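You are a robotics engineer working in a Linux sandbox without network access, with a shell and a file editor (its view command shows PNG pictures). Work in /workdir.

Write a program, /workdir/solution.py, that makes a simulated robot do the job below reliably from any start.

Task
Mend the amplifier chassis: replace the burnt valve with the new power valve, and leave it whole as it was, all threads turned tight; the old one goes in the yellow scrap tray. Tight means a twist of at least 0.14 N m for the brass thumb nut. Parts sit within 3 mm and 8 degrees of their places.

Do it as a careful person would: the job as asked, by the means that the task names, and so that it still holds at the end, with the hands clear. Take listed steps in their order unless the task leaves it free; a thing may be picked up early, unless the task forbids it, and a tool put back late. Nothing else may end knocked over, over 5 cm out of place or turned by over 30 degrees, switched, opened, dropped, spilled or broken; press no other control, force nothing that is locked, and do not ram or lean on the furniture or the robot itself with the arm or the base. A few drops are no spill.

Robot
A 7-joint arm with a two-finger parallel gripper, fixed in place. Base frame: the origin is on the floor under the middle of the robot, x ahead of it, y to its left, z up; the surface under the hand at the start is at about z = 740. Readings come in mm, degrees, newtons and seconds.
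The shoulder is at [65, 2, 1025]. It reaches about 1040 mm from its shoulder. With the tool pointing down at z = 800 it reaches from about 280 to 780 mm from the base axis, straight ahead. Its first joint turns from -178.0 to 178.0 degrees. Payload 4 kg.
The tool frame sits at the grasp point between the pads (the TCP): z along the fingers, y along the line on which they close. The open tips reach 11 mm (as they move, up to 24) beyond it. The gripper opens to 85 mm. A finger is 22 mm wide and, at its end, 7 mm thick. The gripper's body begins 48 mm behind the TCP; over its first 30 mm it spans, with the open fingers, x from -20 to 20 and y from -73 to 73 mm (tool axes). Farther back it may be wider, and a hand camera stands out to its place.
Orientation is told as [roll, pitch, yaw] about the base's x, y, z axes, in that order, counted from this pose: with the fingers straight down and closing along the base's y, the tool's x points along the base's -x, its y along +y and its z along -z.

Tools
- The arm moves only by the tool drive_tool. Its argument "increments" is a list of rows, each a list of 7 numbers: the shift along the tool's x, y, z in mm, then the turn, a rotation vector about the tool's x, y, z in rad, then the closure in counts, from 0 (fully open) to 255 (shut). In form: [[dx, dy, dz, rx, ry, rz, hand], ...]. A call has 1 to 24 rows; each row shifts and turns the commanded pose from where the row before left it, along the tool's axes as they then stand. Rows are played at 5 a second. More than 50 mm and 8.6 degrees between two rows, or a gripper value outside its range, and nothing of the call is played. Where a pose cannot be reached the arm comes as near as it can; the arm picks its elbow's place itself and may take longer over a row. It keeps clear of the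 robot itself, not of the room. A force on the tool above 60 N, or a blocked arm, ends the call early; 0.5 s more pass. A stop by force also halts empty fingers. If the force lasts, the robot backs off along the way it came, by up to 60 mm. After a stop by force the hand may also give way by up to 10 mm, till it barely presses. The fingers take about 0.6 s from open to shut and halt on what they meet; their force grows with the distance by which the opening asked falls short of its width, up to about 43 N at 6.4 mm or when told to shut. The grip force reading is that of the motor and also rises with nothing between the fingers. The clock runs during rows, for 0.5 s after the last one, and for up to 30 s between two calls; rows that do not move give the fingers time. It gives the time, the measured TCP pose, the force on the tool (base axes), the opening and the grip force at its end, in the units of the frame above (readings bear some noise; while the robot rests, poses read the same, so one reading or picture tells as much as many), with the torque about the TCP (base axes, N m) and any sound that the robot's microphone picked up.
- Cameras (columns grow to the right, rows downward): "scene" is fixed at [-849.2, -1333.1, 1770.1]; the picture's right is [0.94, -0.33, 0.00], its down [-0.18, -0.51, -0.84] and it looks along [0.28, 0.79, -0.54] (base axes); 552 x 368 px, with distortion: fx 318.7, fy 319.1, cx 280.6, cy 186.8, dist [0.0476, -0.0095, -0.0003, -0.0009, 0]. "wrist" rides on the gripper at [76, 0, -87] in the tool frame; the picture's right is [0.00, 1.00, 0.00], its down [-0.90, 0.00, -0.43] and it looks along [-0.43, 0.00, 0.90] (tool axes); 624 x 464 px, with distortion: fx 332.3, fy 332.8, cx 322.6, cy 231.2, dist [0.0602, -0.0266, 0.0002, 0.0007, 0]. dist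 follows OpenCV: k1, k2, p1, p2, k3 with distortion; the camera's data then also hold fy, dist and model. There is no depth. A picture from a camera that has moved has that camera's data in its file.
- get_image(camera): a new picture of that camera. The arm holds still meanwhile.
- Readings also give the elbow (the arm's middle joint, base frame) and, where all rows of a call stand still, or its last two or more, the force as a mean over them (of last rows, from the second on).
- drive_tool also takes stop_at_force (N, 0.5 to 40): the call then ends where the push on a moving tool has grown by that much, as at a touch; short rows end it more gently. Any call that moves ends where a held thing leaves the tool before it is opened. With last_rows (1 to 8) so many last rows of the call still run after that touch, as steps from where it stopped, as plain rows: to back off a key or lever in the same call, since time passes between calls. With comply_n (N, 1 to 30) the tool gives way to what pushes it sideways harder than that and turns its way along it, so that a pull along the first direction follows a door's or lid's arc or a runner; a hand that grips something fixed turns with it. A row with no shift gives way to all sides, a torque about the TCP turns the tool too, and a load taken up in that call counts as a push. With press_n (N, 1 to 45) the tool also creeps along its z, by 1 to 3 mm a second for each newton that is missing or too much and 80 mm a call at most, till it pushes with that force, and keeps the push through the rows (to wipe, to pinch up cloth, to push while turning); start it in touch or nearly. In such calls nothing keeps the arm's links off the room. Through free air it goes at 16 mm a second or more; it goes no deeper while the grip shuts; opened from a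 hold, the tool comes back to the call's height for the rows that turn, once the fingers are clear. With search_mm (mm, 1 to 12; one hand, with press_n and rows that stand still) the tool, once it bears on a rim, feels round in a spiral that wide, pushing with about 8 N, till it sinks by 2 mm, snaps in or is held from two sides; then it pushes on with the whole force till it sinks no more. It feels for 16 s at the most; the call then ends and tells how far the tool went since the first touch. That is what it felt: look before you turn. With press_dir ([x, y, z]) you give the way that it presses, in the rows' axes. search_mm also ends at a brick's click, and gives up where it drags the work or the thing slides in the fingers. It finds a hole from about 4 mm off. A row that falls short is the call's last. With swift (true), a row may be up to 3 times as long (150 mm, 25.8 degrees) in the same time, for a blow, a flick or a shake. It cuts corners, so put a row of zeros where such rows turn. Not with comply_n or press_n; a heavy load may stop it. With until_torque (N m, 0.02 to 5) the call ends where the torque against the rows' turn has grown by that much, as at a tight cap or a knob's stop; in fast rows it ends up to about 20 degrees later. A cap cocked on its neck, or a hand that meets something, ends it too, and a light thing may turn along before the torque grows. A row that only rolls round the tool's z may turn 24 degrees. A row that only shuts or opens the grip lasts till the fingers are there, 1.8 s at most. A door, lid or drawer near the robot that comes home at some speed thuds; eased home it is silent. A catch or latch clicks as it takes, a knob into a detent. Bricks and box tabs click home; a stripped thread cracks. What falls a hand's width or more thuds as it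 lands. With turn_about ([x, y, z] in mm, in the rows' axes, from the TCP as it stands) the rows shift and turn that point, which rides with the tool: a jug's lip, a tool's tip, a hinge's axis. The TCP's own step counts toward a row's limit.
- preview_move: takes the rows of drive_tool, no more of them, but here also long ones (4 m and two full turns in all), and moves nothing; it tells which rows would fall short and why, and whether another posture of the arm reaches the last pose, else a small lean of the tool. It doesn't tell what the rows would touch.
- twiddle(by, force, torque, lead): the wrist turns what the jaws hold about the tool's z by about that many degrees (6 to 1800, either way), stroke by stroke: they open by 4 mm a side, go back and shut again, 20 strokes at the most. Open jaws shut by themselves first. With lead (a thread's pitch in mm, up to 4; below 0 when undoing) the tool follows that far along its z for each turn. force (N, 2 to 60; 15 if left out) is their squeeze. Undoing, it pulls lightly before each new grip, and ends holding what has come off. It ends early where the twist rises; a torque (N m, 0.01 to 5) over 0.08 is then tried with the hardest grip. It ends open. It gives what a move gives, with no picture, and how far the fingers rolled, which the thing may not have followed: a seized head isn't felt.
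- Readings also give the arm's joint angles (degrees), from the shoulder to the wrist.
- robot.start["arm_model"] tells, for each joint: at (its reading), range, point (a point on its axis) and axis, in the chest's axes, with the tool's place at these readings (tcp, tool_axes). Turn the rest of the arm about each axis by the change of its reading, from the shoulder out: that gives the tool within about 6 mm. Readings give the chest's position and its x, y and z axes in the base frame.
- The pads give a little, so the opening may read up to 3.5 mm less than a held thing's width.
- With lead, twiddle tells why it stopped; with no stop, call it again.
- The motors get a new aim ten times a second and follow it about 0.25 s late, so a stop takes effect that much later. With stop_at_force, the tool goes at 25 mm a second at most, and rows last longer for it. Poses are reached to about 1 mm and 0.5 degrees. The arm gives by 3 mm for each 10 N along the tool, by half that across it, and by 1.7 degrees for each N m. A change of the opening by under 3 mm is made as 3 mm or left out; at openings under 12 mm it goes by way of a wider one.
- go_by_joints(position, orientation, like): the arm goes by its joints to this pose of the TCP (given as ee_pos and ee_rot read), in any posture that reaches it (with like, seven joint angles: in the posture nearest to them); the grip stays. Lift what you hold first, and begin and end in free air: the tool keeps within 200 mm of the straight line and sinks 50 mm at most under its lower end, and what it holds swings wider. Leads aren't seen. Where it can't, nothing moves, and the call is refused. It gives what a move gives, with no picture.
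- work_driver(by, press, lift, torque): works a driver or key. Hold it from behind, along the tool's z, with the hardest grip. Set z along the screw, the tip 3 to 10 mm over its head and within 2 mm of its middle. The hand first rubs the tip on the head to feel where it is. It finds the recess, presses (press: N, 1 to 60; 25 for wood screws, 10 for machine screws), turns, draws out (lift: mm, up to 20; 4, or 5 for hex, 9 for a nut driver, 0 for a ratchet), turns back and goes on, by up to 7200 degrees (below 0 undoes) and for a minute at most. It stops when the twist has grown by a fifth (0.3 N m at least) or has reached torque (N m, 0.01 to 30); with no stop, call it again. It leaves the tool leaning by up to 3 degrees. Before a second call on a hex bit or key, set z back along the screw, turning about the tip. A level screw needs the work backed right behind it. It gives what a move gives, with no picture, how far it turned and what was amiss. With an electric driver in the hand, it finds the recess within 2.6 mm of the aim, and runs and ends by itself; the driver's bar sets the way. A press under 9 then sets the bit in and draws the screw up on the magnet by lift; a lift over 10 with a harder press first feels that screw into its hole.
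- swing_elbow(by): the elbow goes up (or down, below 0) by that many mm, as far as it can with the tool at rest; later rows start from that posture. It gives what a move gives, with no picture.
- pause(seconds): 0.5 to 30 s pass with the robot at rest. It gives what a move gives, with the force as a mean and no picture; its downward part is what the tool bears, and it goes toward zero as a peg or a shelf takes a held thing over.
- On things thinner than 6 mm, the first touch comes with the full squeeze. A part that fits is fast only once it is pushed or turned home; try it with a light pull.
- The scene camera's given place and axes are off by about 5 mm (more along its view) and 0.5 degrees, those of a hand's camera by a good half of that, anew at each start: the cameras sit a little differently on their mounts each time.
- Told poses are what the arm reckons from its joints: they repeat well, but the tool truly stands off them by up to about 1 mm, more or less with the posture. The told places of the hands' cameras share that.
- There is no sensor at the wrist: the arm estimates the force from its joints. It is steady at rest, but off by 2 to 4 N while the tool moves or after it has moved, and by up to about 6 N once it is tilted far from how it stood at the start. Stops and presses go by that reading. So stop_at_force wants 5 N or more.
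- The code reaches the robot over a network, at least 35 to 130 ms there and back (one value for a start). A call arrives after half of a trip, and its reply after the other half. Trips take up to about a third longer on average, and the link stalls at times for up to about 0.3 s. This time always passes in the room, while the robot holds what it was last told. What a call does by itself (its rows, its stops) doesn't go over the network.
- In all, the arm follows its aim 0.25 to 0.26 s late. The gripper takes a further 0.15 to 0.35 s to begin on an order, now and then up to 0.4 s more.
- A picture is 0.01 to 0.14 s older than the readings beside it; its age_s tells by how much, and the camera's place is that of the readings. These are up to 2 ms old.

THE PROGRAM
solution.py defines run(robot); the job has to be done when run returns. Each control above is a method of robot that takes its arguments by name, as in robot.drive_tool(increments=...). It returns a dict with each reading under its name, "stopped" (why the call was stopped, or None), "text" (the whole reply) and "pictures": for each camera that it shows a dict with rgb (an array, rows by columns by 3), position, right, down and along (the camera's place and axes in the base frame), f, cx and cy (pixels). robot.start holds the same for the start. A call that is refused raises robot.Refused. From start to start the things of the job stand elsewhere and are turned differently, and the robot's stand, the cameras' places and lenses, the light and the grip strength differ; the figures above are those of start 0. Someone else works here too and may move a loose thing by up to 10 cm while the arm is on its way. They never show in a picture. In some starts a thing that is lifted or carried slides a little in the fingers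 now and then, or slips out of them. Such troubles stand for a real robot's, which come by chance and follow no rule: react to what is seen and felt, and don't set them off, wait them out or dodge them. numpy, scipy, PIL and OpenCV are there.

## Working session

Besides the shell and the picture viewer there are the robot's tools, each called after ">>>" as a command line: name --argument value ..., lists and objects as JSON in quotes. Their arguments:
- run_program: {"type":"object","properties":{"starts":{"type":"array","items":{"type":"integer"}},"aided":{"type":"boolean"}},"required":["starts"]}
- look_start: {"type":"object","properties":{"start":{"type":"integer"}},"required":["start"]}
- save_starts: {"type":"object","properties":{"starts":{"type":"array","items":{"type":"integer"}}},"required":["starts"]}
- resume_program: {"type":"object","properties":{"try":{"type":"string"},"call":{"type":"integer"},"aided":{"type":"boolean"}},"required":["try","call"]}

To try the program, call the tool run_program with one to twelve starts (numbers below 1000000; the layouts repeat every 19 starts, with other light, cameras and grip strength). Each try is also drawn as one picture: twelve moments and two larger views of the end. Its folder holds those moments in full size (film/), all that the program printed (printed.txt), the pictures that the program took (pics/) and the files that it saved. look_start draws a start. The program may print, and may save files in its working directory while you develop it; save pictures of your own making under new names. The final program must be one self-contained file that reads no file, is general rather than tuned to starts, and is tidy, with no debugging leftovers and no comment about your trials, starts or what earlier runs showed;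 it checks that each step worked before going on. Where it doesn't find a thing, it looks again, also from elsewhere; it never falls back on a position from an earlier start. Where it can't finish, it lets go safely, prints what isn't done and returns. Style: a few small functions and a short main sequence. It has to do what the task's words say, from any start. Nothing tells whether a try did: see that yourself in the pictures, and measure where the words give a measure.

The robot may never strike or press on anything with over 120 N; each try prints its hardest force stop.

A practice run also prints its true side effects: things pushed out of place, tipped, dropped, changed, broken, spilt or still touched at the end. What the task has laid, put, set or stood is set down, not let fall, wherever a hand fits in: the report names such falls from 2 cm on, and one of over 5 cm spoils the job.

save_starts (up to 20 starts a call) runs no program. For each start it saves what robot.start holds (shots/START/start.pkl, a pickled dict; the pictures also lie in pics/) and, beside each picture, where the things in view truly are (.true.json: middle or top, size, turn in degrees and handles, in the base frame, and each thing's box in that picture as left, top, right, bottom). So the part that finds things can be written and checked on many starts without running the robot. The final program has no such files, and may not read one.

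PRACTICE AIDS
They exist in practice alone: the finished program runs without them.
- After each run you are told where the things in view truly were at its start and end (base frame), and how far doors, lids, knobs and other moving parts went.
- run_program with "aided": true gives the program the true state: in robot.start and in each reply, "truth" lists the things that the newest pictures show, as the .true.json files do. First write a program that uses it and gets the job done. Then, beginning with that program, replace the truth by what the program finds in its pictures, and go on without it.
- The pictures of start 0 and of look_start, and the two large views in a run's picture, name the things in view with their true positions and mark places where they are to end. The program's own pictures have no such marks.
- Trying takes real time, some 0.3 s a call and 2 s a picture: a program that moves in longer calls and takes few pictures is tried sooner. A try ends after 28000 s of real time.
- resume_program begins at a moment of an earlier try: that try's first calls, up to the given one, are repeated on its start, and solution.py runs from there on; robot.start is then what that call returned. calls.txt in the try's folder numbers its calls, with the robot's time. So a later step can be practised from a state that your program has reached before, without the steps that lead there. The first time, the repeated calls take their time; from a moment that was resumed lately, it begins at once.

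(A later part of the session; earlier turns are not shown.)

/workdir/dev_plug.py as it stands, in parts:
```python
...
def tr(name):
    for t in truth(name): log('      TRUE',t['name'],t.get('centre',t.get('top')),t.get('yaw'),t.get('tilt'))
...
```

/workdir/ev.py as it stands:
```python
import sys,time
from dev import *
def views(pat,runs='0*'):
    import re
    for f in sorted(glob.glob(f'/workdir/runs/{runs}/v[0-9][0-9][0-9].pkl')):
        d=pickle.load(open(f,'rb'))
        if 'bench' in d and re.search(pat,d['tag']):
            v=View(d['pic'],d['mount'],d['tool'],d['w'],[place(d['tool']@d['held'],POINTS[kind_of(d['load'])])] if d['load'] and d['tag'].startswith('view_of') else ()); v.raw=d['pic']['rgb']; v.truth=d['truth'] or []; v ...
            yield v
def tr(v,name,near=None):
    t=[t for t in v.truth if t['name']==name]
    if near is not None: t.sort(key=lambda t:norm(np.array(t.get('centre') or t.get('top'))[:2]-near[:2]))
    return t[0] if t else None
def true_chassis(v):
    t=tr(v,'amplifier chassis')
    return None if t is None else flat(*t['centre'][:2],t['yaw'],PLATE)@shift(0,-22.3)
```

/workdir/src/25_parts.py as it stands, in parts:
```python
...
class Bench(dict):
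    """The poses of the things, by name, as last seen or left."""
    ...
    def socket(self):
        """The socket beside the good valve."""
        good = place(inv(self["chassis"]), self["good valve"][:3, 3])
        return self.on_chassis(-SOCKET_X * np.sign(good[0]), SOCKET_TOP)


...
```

View /workdir/pics/a.png

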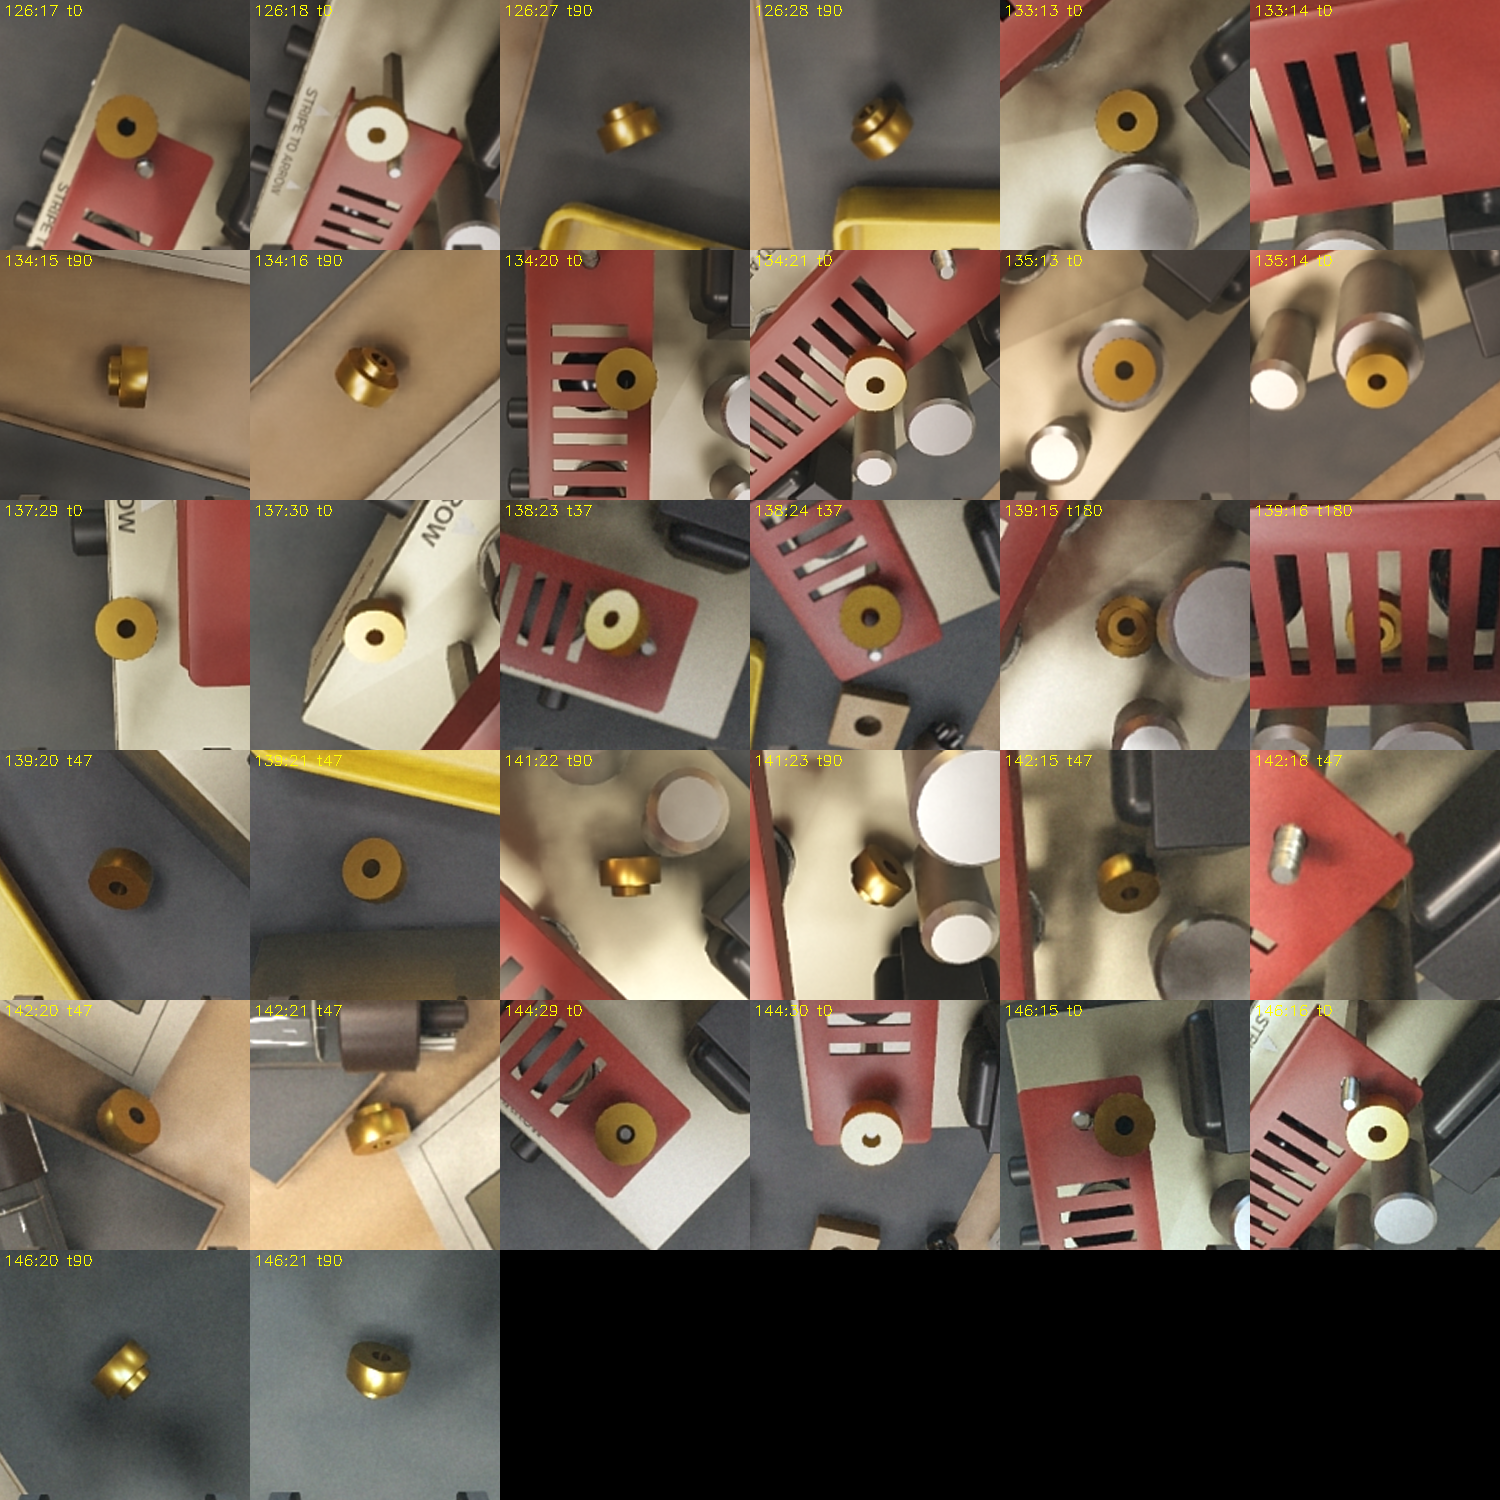

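```bash
cd /workdir && python3 landed.py guard 'tilt>5' 110 && cp pics/a.png pics/b.png && python3 landed.py valve 'True' 80 && python3 - <<'E'
import cv2,numpy as np
a=cv2.imread('/workdir/pics/a.png');b=cv2.imread('/workdir/pics/b.png')
cv2.imwrite('/workdir/pics/a.png',np.vstack([b,a]))
E
```

```text
(no output)
```

View /workdir/pics/a.png

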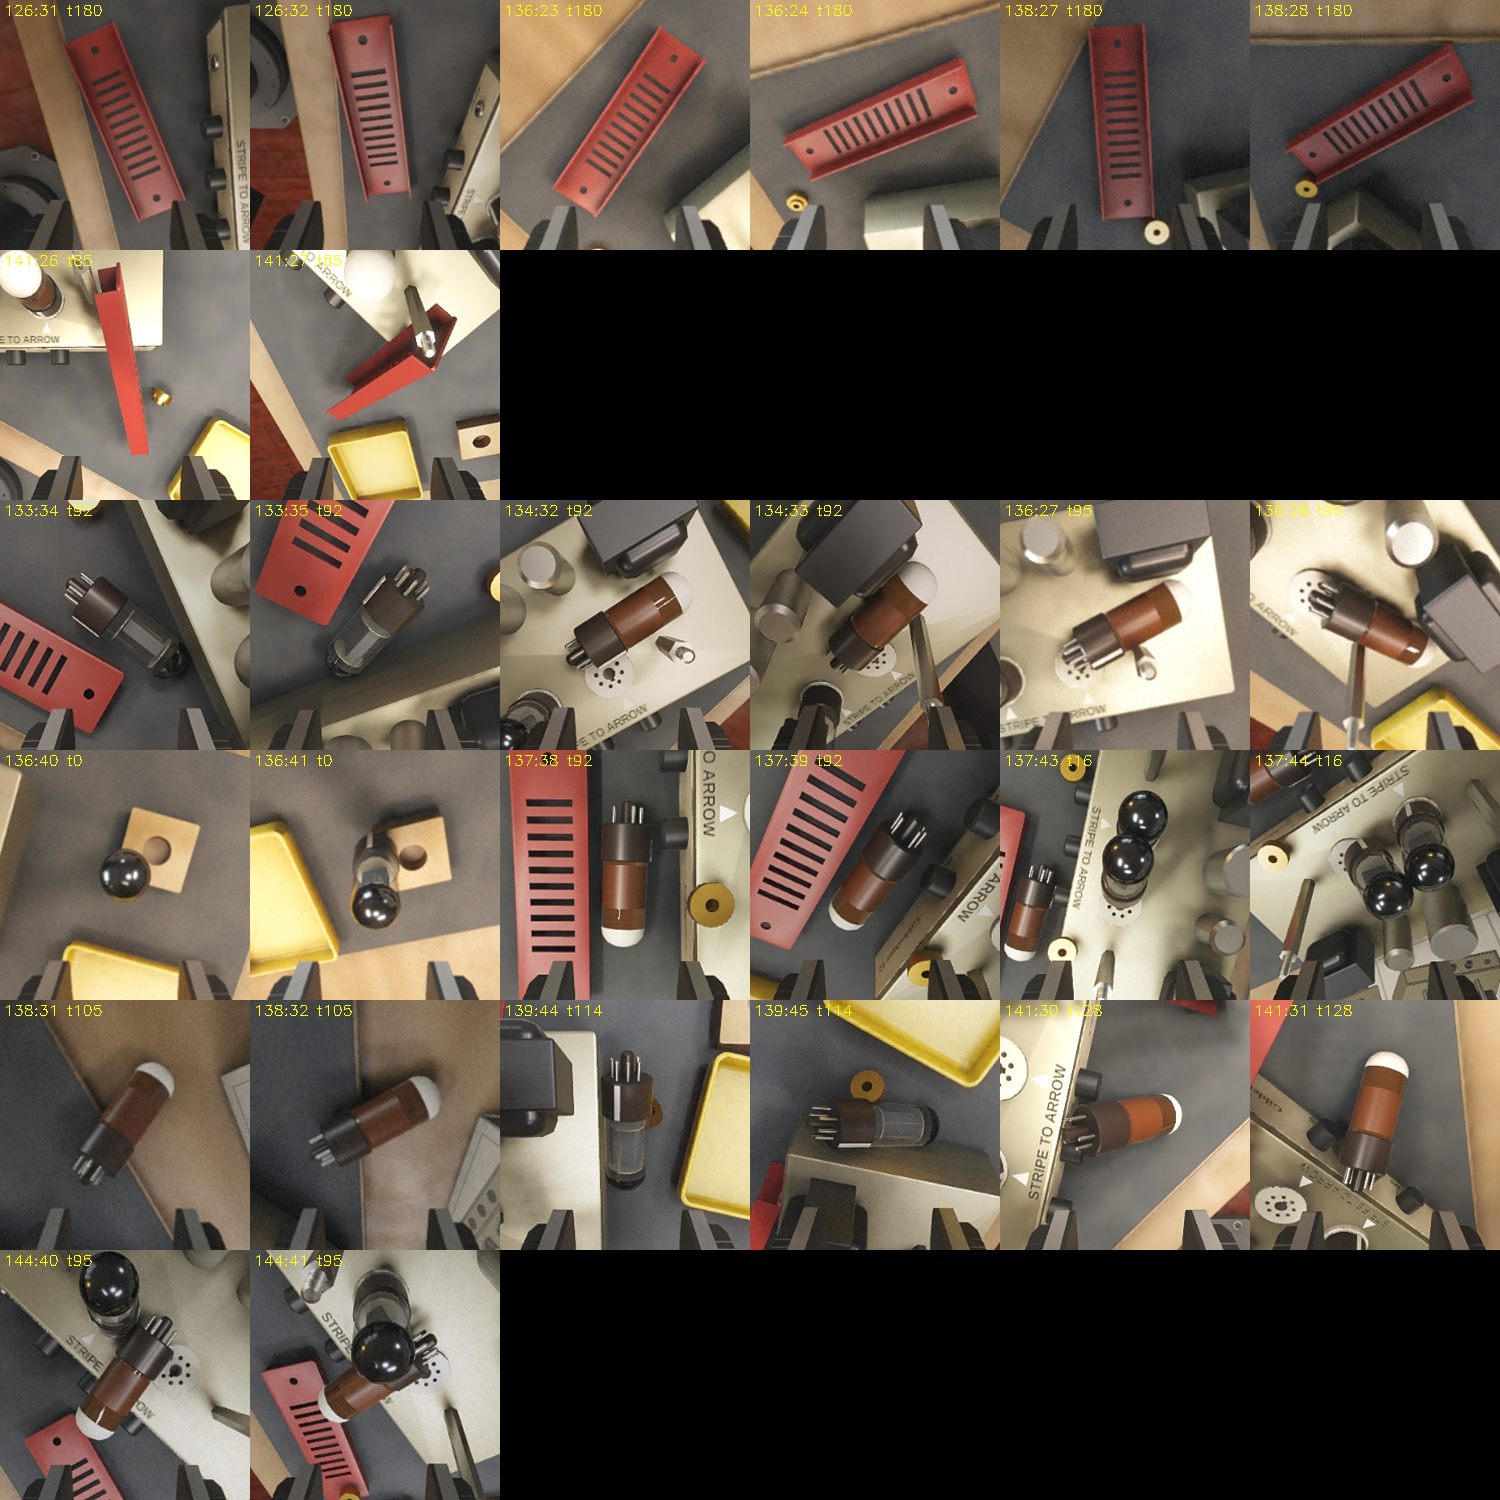

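```bash
cd /workdir && for r in 116 118 119 124; do echo "== $r"; grep -E "press<(plug_in|straighten)" runs/020_start$r/log.txt | sed -e 's/ q \[[^]]*\]//; s/W[0-9]* //' | cut -c1-260 | tail -4; done; python3 - <<'E'
import sys; sys.path.insert(0,'/workdir')
from ev import *
for v in views('straighten','020*'):
    s=Bench(v.d['bench']).socket(); t=tr(v,'power valve',s[:3,3]); print(v.id[9:],t['centre'][2],t['foot_top_z'],t['tilt'],end=' | ')
E
cat dev_plug.py | head -50
```

```text
== 116
    t526 press<plug_in<plug_in [279.1, -269.2, 884.9] [-0.2, -22.8, -86.2] F [-5.6, 1.0, 23.5] Tz 0.53 w 27.1 
    t527 by_joints<press<plug_in [279.2, -269.1, 885.4] [-0.3, -22.8, -85.8] F [-2.7, 0.6, 3.9] Tz 0.37 w 27.1 
    t574 press<straighten<fit_spare [280.4, -272.9, 877.0] [-0.2, -14.9, -107.0] F [-5.9, 2.4, 26.4] Tz 0.21 w 27.6 heard: snap
    t575 by_joints<press<straighten [280.2, -272.7, 877.6] [-0.1, -14.8, -107.0] F [-1.9, -0.1, 2.9] Tz 0.18 w 27.6 
== 118
    t476 press<plug_in<fit_spare [445.4, -479.1, 880.1] [0.2, -23.5, -109.9] F [-5.1, 3.6, 16.9] Tz 0.14 w 27.5 heard: snap
    t477 by_joints<press<plug_in [445.2, -479.3, 880.4] [0.3, -23.4, -109.9] F [-0.5, 0.6, 2.4] Tz -0.02 w 27.5 
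    t487 press<plug_in<plug_in [445.0, -479.3, 879.8] [0.4, -23.7, -110.2] F [-3.0, 2.5, 18.2] Tz 0.26 w 27.5 heard: snap
    t488 by_joints<press<plug_in [444.8, -479.2, 880.4] [0.5, -23.6, -110.1] F [0.3, 0.0, 2.1] Tz 0.15 w 27.5 
== 119
    t649 press<plug_in<fit_spare [575.6, -170.1, 880.2] [-0.2, -26.8, 24.9] F [-3.3, 0.9, 18.3] Tz 0.29 w 27.2 heard: snap
    t650 by_joints<press<plug_in [575.8, -170.3, 880.8] [-0.2, -26.7, 25.0] F [-0.1, -0.5, 0.2] Tz 0.13 w 27.2 
    t659 press<plug_in<plug_in [575.9, -170.2, 879.9] [-0.3, -27.1, 25.0] F [-4.5, 2.5, 20.5] Tz 0.16 w 27.2 heard: snap
    t660 by_joints<press<plug_in [575.8, -170.3, 880.5] [-0.2, -27.1, 25.2] F [-0.9, -0.3, 1.4] Tz -0.03 w 27.2 
== 124
    t716 press<plug_in<plug_in [578.7, 150.2, 884.5] [0.1, -22.1, 76.7] F [-3.5, -3.9, 24.4] Tz 0.41 w 27.6 
    t716 by_joints<press<plug_in [578.7, 150.2, 885.0] [0.0, -22.1, 77.0] F [1.6, -1.2, 1.9] Tz 0.28 w 27.6 
    t742 press<straighten<fit_spare [578.1, 148.5, 877.2] [-0.1, -25.3, 77.0] F [-5.4, -3.3, 24.5] Tz 0.14 w 27.6 heard: snap
    t743 by_joints<press<straighten [577.8, 148.6, 878.0] [-0.2, -25.3, 77.1] F [0.5, -1.7, 2.9] Tz 0.09 w 27.6 
116:033 846.0 [800.0, 891.0] 2 | 116:034 846.0 [800.0, 891.0] 2 | 116:035 846.0 [800.0, 891.0] 2 | 116:036 841.0 [796.0, 886.0] 0 | 116:037 841.0 [796.0, 886.0] 0 | 118:029 842.0 [796.0, 888.0] 3 | 118:030 842.0 [796.0, 888.0] 3 | 119:043 842.0 [796.0, 887.0] 3 | 119:044 842.0 [796.0, 887.0] 3 | 121:029 841.0 [796.0, 886.0] 1 | 121:030 841.0 [796.0, 886.0] 1 | 123:043 841.0 [796.0, 887.0] 1 | 123:044 841.0 [796.0, 887.0] 1 | 124:052 846.0 [800.0, 891.0] 2 | 124:053 846.0 [800.0, 891.0] 2 | 124:054 846.0 [800.0, 891.0] 2 | 124:055 841.0 [796.0, 886.0] 0 | 124:056 841.0 [796.0, 886.0] 0 | 125:047 841.0 [796.0, 886.0] 1 | 125:048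 841.0 [796.0, 886.0] 1 | 126:042 841.0 [796.0, 886.0] 0 | 126:043 841.0 [796.0, 886.0] 0 | 129:033 841.0 [796.0, 886.0] 1 | 129:034 841.0 [796.0, 886.0] 1 | 130:041 841.0 [796.0, 886.0] 0 | 130:042 841.0 [796.0, 886.0] 0 | 132:042 841.0 [796.0, 886.0] 0 | 132:043 841.0 [796.0, 886.0] 0 | 

# ---- development logging
import pickle as _pk, sys as _sys, time as _time
np.set_printoptions(precision=2,suppress=True,linewidth=200)
_look=Arm.look; _note=Arm.note; _N=[0]; _T=[None]; _L=open('log.txt','w',buffering=1)
_W0=_time.time()
def log(*a): print(*a,file=_L)
def _chain(n=4):
    f=_sys._getframe(2); out=[]
    while f and len(out)<n:
        if f.f_code.co_name not in ('<lambda>','run','_look2','_note2','_run_code','<module>','<listcomp>','attempt','main') and not f.f_code.co_name.startswith('_'): out.append(f.f_code.co_name)
        f=f.f_back
    return '<'.join(out)
def _look2(self,past_load=False):
    r=self.robot.get_image(camera='wrist'); pic=r['pictures']['wrist']; _T[0]=r.get('truth')
    tag=_chain()
    _pk.dump(dict(pic={k:v for k,v in pic.items()},tool=self.pose,w=self.width,mount=self.mount,truth=_T[0],tag=tag,bench=dict(self.bench),load=self.load,held=self.held),open(f'v{_N[0]:03d}.pkl','wb'))
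    log(f'  [look {_N[0]}] {tag}'); _N[0]+=1
    b=[list(product(*zip(low,high))) for low,high in finger_boxes(self.width)]+(self.load_points() if past_load else [])
    return View(pic,self.mount,[place(self.pose,p) for p in b])
def _note2(self,r):
    keys=('time_s','ee_pos','ee_rot','contact_force','torque','gripper_width','grip_force','joint angles','elbow','chest','joints allow','mean force')
    extra=' | '.join(l[:160] for l in r['text'].split('\n') if not l.startswith(keys))
    log('    t%.0f'%r['time_s'],'W%.0f'%(_time.time()-_W0),_chain(3),r['ee_pos'],r['ee_rot'],'F',r['contact_force'],'Tz',r['torque'][2],'w',r['gripper_width'],'q',np.int32(r['joint angles']).tolist(),extra)
    return _note(self,r)
Arm.look=_look2; Arm.note=_note2
def truth(name):
    return [t for t in (_T[0] or []) if name in t['name']]
def tr(name):
    for t in truth(name): log('      TRUE',t['name'],t.get('centre',t.get('top')),t.get('yaw'),t.get('tilt'))
def xyz(p): return None if p is None else '%.1f %.1f %.1f yaw %.1f z-axis %s'%(*p[:3,3],yaw_of(p),p[:3,2].round(3))
_plug=plug_in
def plug_in(arm):
    socket=arm.bench.socket(); hover(arm,[(0,socket)])
    if not getattr(arm,'tested',0):
        arm.tested=1
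        for dx,dy in ((0,.8),(0,0),(0,1.6),(.9,.8),(-.9,.8)):
            seen=SOCKET.sight(check_stripe(arm),socket,10)
            touch_down(arm,seen@flat(dx,dy),17); a=place(inv(seen),arm.carried[:3,3]); b=None
            if height_over(arm,seen)<12.5:
                arm.press(25); b=place(inv(seen),arm.carried[:3,3])
            log('PLUG',dx,dy,'touch',a,'end',b)
            arm.move(raised(arm.pose,40-height_over(arm,seen)),4)
    return _plug(arm)
```

```bash
cd /workdir && wc -l src/*.py && cat src/10_base.py src/20_hand.py src/25_parts.py
```

```text
   96 src/10_base.py
  122 src/20_hand.py
  149 src/25_parts.py
  238 src/30_view.py
  254 src/40_arm.py
  149 src/50_find.py
  124 src/60_handle.py
  301 src/70_job.py
 1433 total
"""Replace the burnt valve of the amplifier chassis and close it up again.

Lengths are in mm and angles in degrees. A pose is a 4 x 4 matrix in the base frame.
"""
from contextlib import suppress
from dataclasses import dataclass
from functools import lru_cache, partial
from itertools import islice, product, takewhile

import cv2
import numpy as np
from scipy.optimize import least_squares
from scipy.spatial.transform import Rotation


class Failed(Exception):
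    """A step that could not be done."""


# ---------------------------------------------------------------- geometry

def shift(x=0.0, y=0.0, z=0.0):
    pose = np.eye(4)
    pose[:3, 3] = x, y, z
    return pose


def turn(axis, degrees):
    i, j = {"x": (1, 2), "y": (2, 0), "z": (0, 1)}[axis]
    c, s = np.cos(np.radians(degrees)), np.sin(np.radians(degrees))
    pose = np.eye(4)
    pose[i, i], pose[i, j], pose[j, i], pose[j, j] = c, -s, s, c
    return pose


def flat(x, y, yaw=0.0, z=0.0):
    return shift(x, y, z) @ turn("z", yaw)


def twist(six):
    """The pose of a shift and a rotation vector."""
    pose = shift(*six[:3])
    pose[:3, :3] = Rotation.from_rotvec(six[3:], degrees=True).as_matrix()
    return pose


inv = np.linalg.inv
norm = np.linalg.norm


def place(pose, points):
    return np.asarray(points, float) @ pose[:3, :3].T + pose[:3, 3]


def wrap(degrees):
    return (degrees + 180) % 360 - 180


def bearing(vector):
    return np.degrees(np.arctan2(vector[1], vector[0]))


def yaw_of(pose):
    return bearing(pose[:2, 0])


def facing(pose, yaw):
    """The pose, or the same turned half round, whichever has its x nearer to the yaw."""
    return pose if abs(wrap(yaw_of(pose) - yaw)) <= 90 else pose @ turn("z", 180)


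def gap(a, b):
    """Distance and angle between two poses."""
    step = inv(a) @ b
    return norm(step[:3, 3]), np.degrees(Rotation.from_matrix(step[:3, :3]).magnitude())


def between(a, b, part):
    step = inv(a) @ b
    return a @ twist(part * np.r_[step[:3, 3], Rotation.from_matrix(step[:3, :3]).as_rotvec(degrees=True)])


def circle(x, y, z, radius, count=36):
    angle = np.linspace(0, 2 * np.pi, count + 1)
    return np.c_[x + radius * np.cos(angle), y + radius * np.sin(angle), np.full(count + 1, z)]


def line(a, b, count=12):
    return np.linspace(a, b, count + 1)


def rectangle(x, y, z, length, width, count=12):
    """The four sides of a rectangle without their corners."""
    a, b, c, d = length / 2, width / 2, length / 2 - 4, width / 2 - 4
    return ([line((x - c, y + s, z), (x + c, y + s, z), count) for s in (-b, b)]
            + [line((x + s, y - d, z), (x + s, y + d, z), count) for s in (-a, a)])


# ---------------------------------------------------------------- the robot's shape and reach

DOWN = turn("y", 180)
SHOULDER = np.array([60.0, 0.0, 1025.0])
UPPER_ARM, FOREARM, HAND = 420.7, 314.4, 309.5
JOINT_LOW = np.array([-175, -126, -175, 2, -175, -117, -175])
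JOINT_HIGH = np.array([175, 126, 175, 145, 175, 117, 175])
CAMERA = shift(76, 0, -87) @ turn("y", -25.5)
OPEN = 85.3


def fingertip(opening):
    """How far the fingers reach beyond the TCP."""
    return np.sqrt(57.15 ** 2 - (opening / 2 - 5.2) ** 2) - 32.5


def finger_boxes(opening):
    """Pad, finger and links of both sides as (low, high) corners in the tool frame."""
    y, z = opening / 2, fingertip(opening)
    right = [((-11, y, z - 38), (11, y + 7.5, z)),
             ((-9, y + 6, z - 38), (9, y + 14, z - 14)),
             ((-14, y + 3, z - 52), (14, y + 16, z - 37)),
             ((-14, y + 3, z - 72), (14, y + 33, z - 44)),
             ((-20, y + 1, z - 72), (20, y + 14, z - 45))]
    return right + [((a[0], -b[1], a[2]), (b[0], -a[1], b[2])) for a, b in right]


def box_points(low, high, pitch):
    """Points all over the surface of a box."""
    axes = [np.linspace(a, b, int(np.ceil((b - a) / pitch)) + 1) for a, b in zip(low, high)]
    grid = np.stack(np.meshgrid(*axes), -1).reshape(-1, 3)
    return grid[((grid == low) | (grid == high)).any(axis=1)]


@lru_cache(maxsize=None)
def hand_points(opening):
    """The surface of fingers, gripper body, camera and wrist in the tool frame."""
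    bulk = [((-20, -68, -100), (20, 68, -48)), ((30, -32, -135), (102, 32, -76))]
    rings = [circle(0, 0, z, 40 if z > -140 else 50, 16) for z in range(-78, -370, -24)]
    return np.vstack([box_points(low, high, 6) for low, high in finger_boxes(opening)]
                     + [box_points(low, high, 16) for low, high in bulk] + rings)


def unit(vectors):
    return vectors / (norm(vectors, axis=-1, keepdims=True) + 1e-9)


def dot(a, b):
    return np.sum(a * b, axis=-1)


def joint_angles(poses, swings):
    """Joint angles [swing, pose, joint] with the elbow swung aside from upright; NaN where out of reach."""
    poses = np.asarray(poses)
    tool_y, tool_z = poses[:, :3, 1], poses[:, :3, 2]
    wrist = poses[:, :3, 3] - HAND * tool_z - SHOULDER
    far, out = norm(wrist, axis=1, keepdims=True), unit(wrist)
    along = (UPPER_ARM ** 2 - FOREARM ** 2 + far ** 2) / (2 * far)
    aside = np.sqrt(np.where(along < UPPER_ARM, UPPER_ARM ** 2 - along ** 2, np.nan))
    up = unit([0, 0, 1] - out[:, 2:] * out)
    swing = np.radians(swings)[:, None, None]
    elbow = along * out + aside * (np.cos(swing) * up + np.sin(swing) * np.cross(out, up))
    upper, fore = unit(elbow), unit(wrist - elbow)
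    axis4 = unit(np.cross(upper, fore))
    axis2, axis6 = (axis * np.where(dot(axis, axis4) < 0, -1, 1)[..., None]
                    for axis in (unit(np.cross([0, 0, 1], upper)), unit(np.cross(fore, tool_z))))
    z, y = np.array([0, 0, 1]), np.array([0, 1, 0])
    turns = ((y, axis2, z), (z, upper, axis2), (axis2, axis4, -upper), (upper, fore, axis4),
             (axis4, axis6, -fore), (fore, tool_z, axis6), (axis6, -tool_y, -tool_z))
    return np.degrees(np.stack([np.arctan2(dot(np.cross(a, b), axis), dot(a, b)) for a, b, axis in turns], -1))


def tool_pose(q):
    return (shift(*SHOULDER) @ turn("z", q[0]) @ turn("y", q[1]) @ turn("z", -q[2]) @ shift(z=UPPER_ARM)
            @ turn("y", q[3]) @ turn("z", -q[4]) @ shift(z=FOREARM)
            @ turn("y", q[5]) @ turn("z", 180 - q[6]) @ shift(z=HAND))


def posture(poses):
    """The least strained way through neighbouring poses: its strain (inf if none) and its joint angles."""
    swings = np.arange(-40, 41, 10)
    q = joint_angles(poses, swings)
    margin = np.nan_to_num(np.minimum(q - JOINT_LOW, JOINT_HIGH - q)).min(axis=1)
    jump = np.nan_to_num(np.abs(np.diff(q, axis=1, prepend=q[:, :1]))).max(axis=(1, 2))
    strain = (np.abs(swings) / 25 + np.sum(np.clip(1 - margin / 30, 0, 1) ** 2, axis=1) * 4
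              + np.clip(1 - np.nan_to_num(np.abs(q[..., 5])).min(axis=1) / 20, 0, 1) * 2)
    strain[(margin.min(axis=1) < 6) | (jump > 50)] = np.inf
    return strain.min(), q[np.argmin(strain)]


def steps_between(a, b, length=25, angle=8):
    far, turned = gap(a, b)
    count = max(1, int(np.ceil(max(far / length, turned / angle))))
    return [between(a, b, i / count) for i in range(count + 1)]


@dataclass
class Solid:
    """An upright obstacle: a rectangle around the pose, grown by a radius, up to a height."""
    pose: np.ndarray
    half: tuple
    top: float
    radius: float = 0.0

    def distance(self, points):
        aside = np.abs((points[:, :2] - self.pose[:2, 3]) @ self.pose[:2, :2]) - self.half
        aside = norm(np.maximum(aside, 0), axis=1) + np.minimum(aside.max(axis=1), 0) - self.radius
        above = points[:, 2] - self.top
        return np.where((aside > 0) & (above > 0), np.hypot(aside, above), np.maximum(aside, above))


def clearance(pose, points, solids):
    """The least distance, counted up to 40 mm, from points that ride with the pose to the solids."""
    points = place(pose, points)
    least = 40.0
    for solid in solids:
        low = points[points[:, 2] < solid.top + least]
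        if len(low):
            least = min(least, solid.distance(low).min())
    return least


# ---------------------------------------------------------------- the things of the job

MAT, BLOCK_TOP, TRAY_FLOOR, TRAY_RIM = 750.0, 766.5, 754.0, 774.0
PLATE, SOCKET_TOP, GUARD_TOP, STUD_TOP = 805.0, 810.0, 893.0, 908.0
GUARD_HEIGHT, NUT_HEIGHT = 17.0, 13.0
NUT_TOP = GUARD_TOP + NUT_HEIGHT
STUD_X, SOCKET_X = 70.0, 28.0
STUDS = {"left nut": -STUD_X, "right nut": STUD_X}
BLOCK_ON_BOARD = shift(205, 60, BLOCK_TOP - MAT)
CLEAR_HEIGHT = STUD_TOP + 25
BACK = shift(z=-55)
PITCH, THREAD, SWING, TIGHT = 1.0, 6.3, 239.0, 0.25

# Board and chassis have x to the right and y to the back; the chassis has its origin between the studs.
# Nut and guard have their origin in their top face. A valve has it under its base, z up, the stripe toward -y.
LYING = turn("y", 92) @ shift(z=-31)
PIN_HOLES = place(turn("z", 22.5), circle(0, 0, 0, 8.7, 8)[:8])
RESTING = {"guard": GUARD_HEIGHT, "nut": NUT_HEIGHT, "valve": 15.1, "tray": 20.0}
WIDTH = {"guard": 46, "nut": 21, "valve": 28.5}
OPENING = {"guard": 59, "nut": 34, "valve": 36}
GRIP_HEIGHT = {"guard": 8, "nut": 13}
POINTS = {"guard": box_points((-84, -23, -GUARD_HEIGHT), (84, 23, 0), 12),
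          "nut": np.vstack([circle(0, 0, z, 11, 12) for z in (0, -NUT_HEIGHT)]),
          "valve": np.vstack([circle(0, 0, z, r, 12) for z, r in
                              ((-14, 4), (-10, 10), (0, 15.4), (21, 15.4), (35, 14), (50, 14), (64, 14), (76, 5))])}


def is_upright(pose):
    return pose[2, 2] > 0.7


def is_mounted(pose):
    return pose[2, 3] > PLATE - 1


def board_solids(board):
    """The leaflet that leans back behind the board."""
    return [Solid(board @ shift(12, 270 + 25 * i), (225, 105), 785 + 44 * i) for i in range(6)]


def block_solids(block):
    return [Solid(block, (23, 23), BLOCK_TOP, 3)]


def chassis_solids(chassis):
    """Body, knobs, the row of transformers and cans, and the two posts."""
    boxes = [(30, (130, 70), PLATE), (-48, (105, 10), 792), (72, (125, 29), 867)]
    return ([Solid(chassis @ shift(y=y), half, top) for y, half, top in boxes]
            + [Solid(chassis @ shift(x), (0, 0), top, radius)
               for x in STUDS.values() for top, radius in ((GUARD_TOP, 5.5), (STUD_TOP, 3.5))])


def tray_solids(tray):
    return ([Solid(tray, (65, 50), TRAY_FLOOR)]
            + [Solid(tray @ shift(x=x), (2, 50), TRAY_RIM) for x in (-63, 63)]
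            + [Solid(tray @ shift(y=y), (65, 2), TRAY_RIM) for y in (-48, 48)])


def guard_solids(guard):
    return [Solid(guard, (84, 23), guard[2, 3])]


def nut_solids(nut):
    return [Solid(nut, (0, 0), nut[2, 3], 11)]


def valve_solids(valve):
    if is_upright(valve):
        return [Solid(flat(*valve[:2, 3]), (0, 0), valve[2, 3] + 76, 15.5)]
    return [Solid(flat(*place(valve, (0, 0, 31))[:2], bearing(valve[:2, 2])), (32, 0), valve[2, 3] + 16, 15.5)]


def kind_of(name):
    return name.split()[-1]


def fallen(name, pose):
    """The likely pose of a thing that has fallen onto the mat from this pose."""
    level = flat(*pose[:2, 3], yaw_of(pose), MAT + RESTING[kind_of(name)])
    return level @ LYING if kind_of(name) == "valve" else level


class Bench(dict):
    """The poses of the things, by name, as last seen or left."""
    shapes = {"board": board_solids, "block": block_solids, "tray": tray_solids, "chassis": chassis_solids,
              "guard": guard_solids, "nut": nut_solids, "valve": valve_solids}

    def solids(self, but=None):
        return [Solid(np.eye(4), (2000, 2000), MAT)] + [
            solid for name, pose in self.items() if name != but for solid in self.shapes[kind_of(name)](pose)]

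    def on_chassis(self, x, height):
        return self["chassis"] @ shift(x, 0, height - PLATE)

    def socket(self):
        """The socket beside the good valve."""
        good = place(inv(self["chassis"]), self["good valve"][:3, 3])
        return self.on_chassis(-SOCKET_X * np.sign(good[0]), SOCKET_TOP)


def nut_outline(eye):
    return [circle(0, 0, 0, 10.8), circle(0, 0, 0, 3.2, 12)]


def guard_outline(eye):
    slots = [line((x + side, -12, 0), (x + side, 12, 0), 2) for x in range(-45, 46, 10) for side in (-2.3, 2.3)]
    return rectangle(0, 0, 0, 167.5, 45.5, 10) + slots + [circle(x, 0, 0, 3.4, 10) for x in (-STUD_X, STUD_X)]


def socket_outline(eye):
    return [circle(0, 0, 0, 3.9, 16)] + [circle(x, y, 0, 1.35, 6) for x, y, _ in PIN_HOLES]


def chassis_outline(eye):
    """The edges of the plate that the transformers don't hide, and the tops of the two cans."""
    return ([line((-126, -40, 0), (126, -40, 0), 30), line((-40, 100, 0), (50, 100, 0), 8)]
            + [line((x, -36, 0), (x, 45, 0), 14) for x in (-130, 130)]
            + [circle(-14, 72, 58, 15.4, 20), circle(30, 72, 52, 9.4, 12)])


def block_outline(eye):
    return rectangle(0, 0, 0, 52, 52, 8) + [circle(0, 0, 0, 10.6, 24)]


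def valve_outline(eye, burnt=False):
    """Base, dome and mica discs of a valve, for an eye in its frame; a burnt one shows its glass instead of discs."""
    far = norm(eye[:2])
    angle = np.linspace(-1, 1, 13)[:, None]

    def sides(radius, low, high):
        x = radius ** 2 / max(far, 16)
        return [line((x, y, low), (x, y, high), 6) for y in np.sqrt(radius ** 2 - x ** 2) * np.array([-1, 1])]

    def arc(radius, z, span):
        return radius * (np.cos(angle * span) * (1, 0, 0) + np.sin(angle * span) * (0, 1, 0)) + (0, 0, z)

    sight = np.array([far, 0, (eye[2] - 64.2) * 13.7 / 11.9])
    toward, near = unit(sight), 13.7 / norm(sight)
    rim = np.cos(angle * 1.57) * (-toward[2], 0, toward[0]) + np.sin(angle * 1.57) * (0, 1, 0)
    dome = (near * toward + np.sqrt(1 - near ** 2) * rim) * (13.7, 13.7, 11.9) + (0, 0, 64.2)
    glass = sides(13.8, 26, 58) if burnt else [arc(12.3, 28.5, 0.8), arc(12.3, 58, 0.8)]
    curves = [*sides(15.3, 2, 19), arc(15.3, 0.1, 1.3), arc(15.3, 20.3, 1.3), *glass, dome]
    return [place(turn("z", bearing(eye)), curve) for curve in curves]


def lying_outline(eye, burnt=False):
    return [place(LYING, curve) for curve in valve_outline(place(inv(LYING), eye), burnt)]
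```

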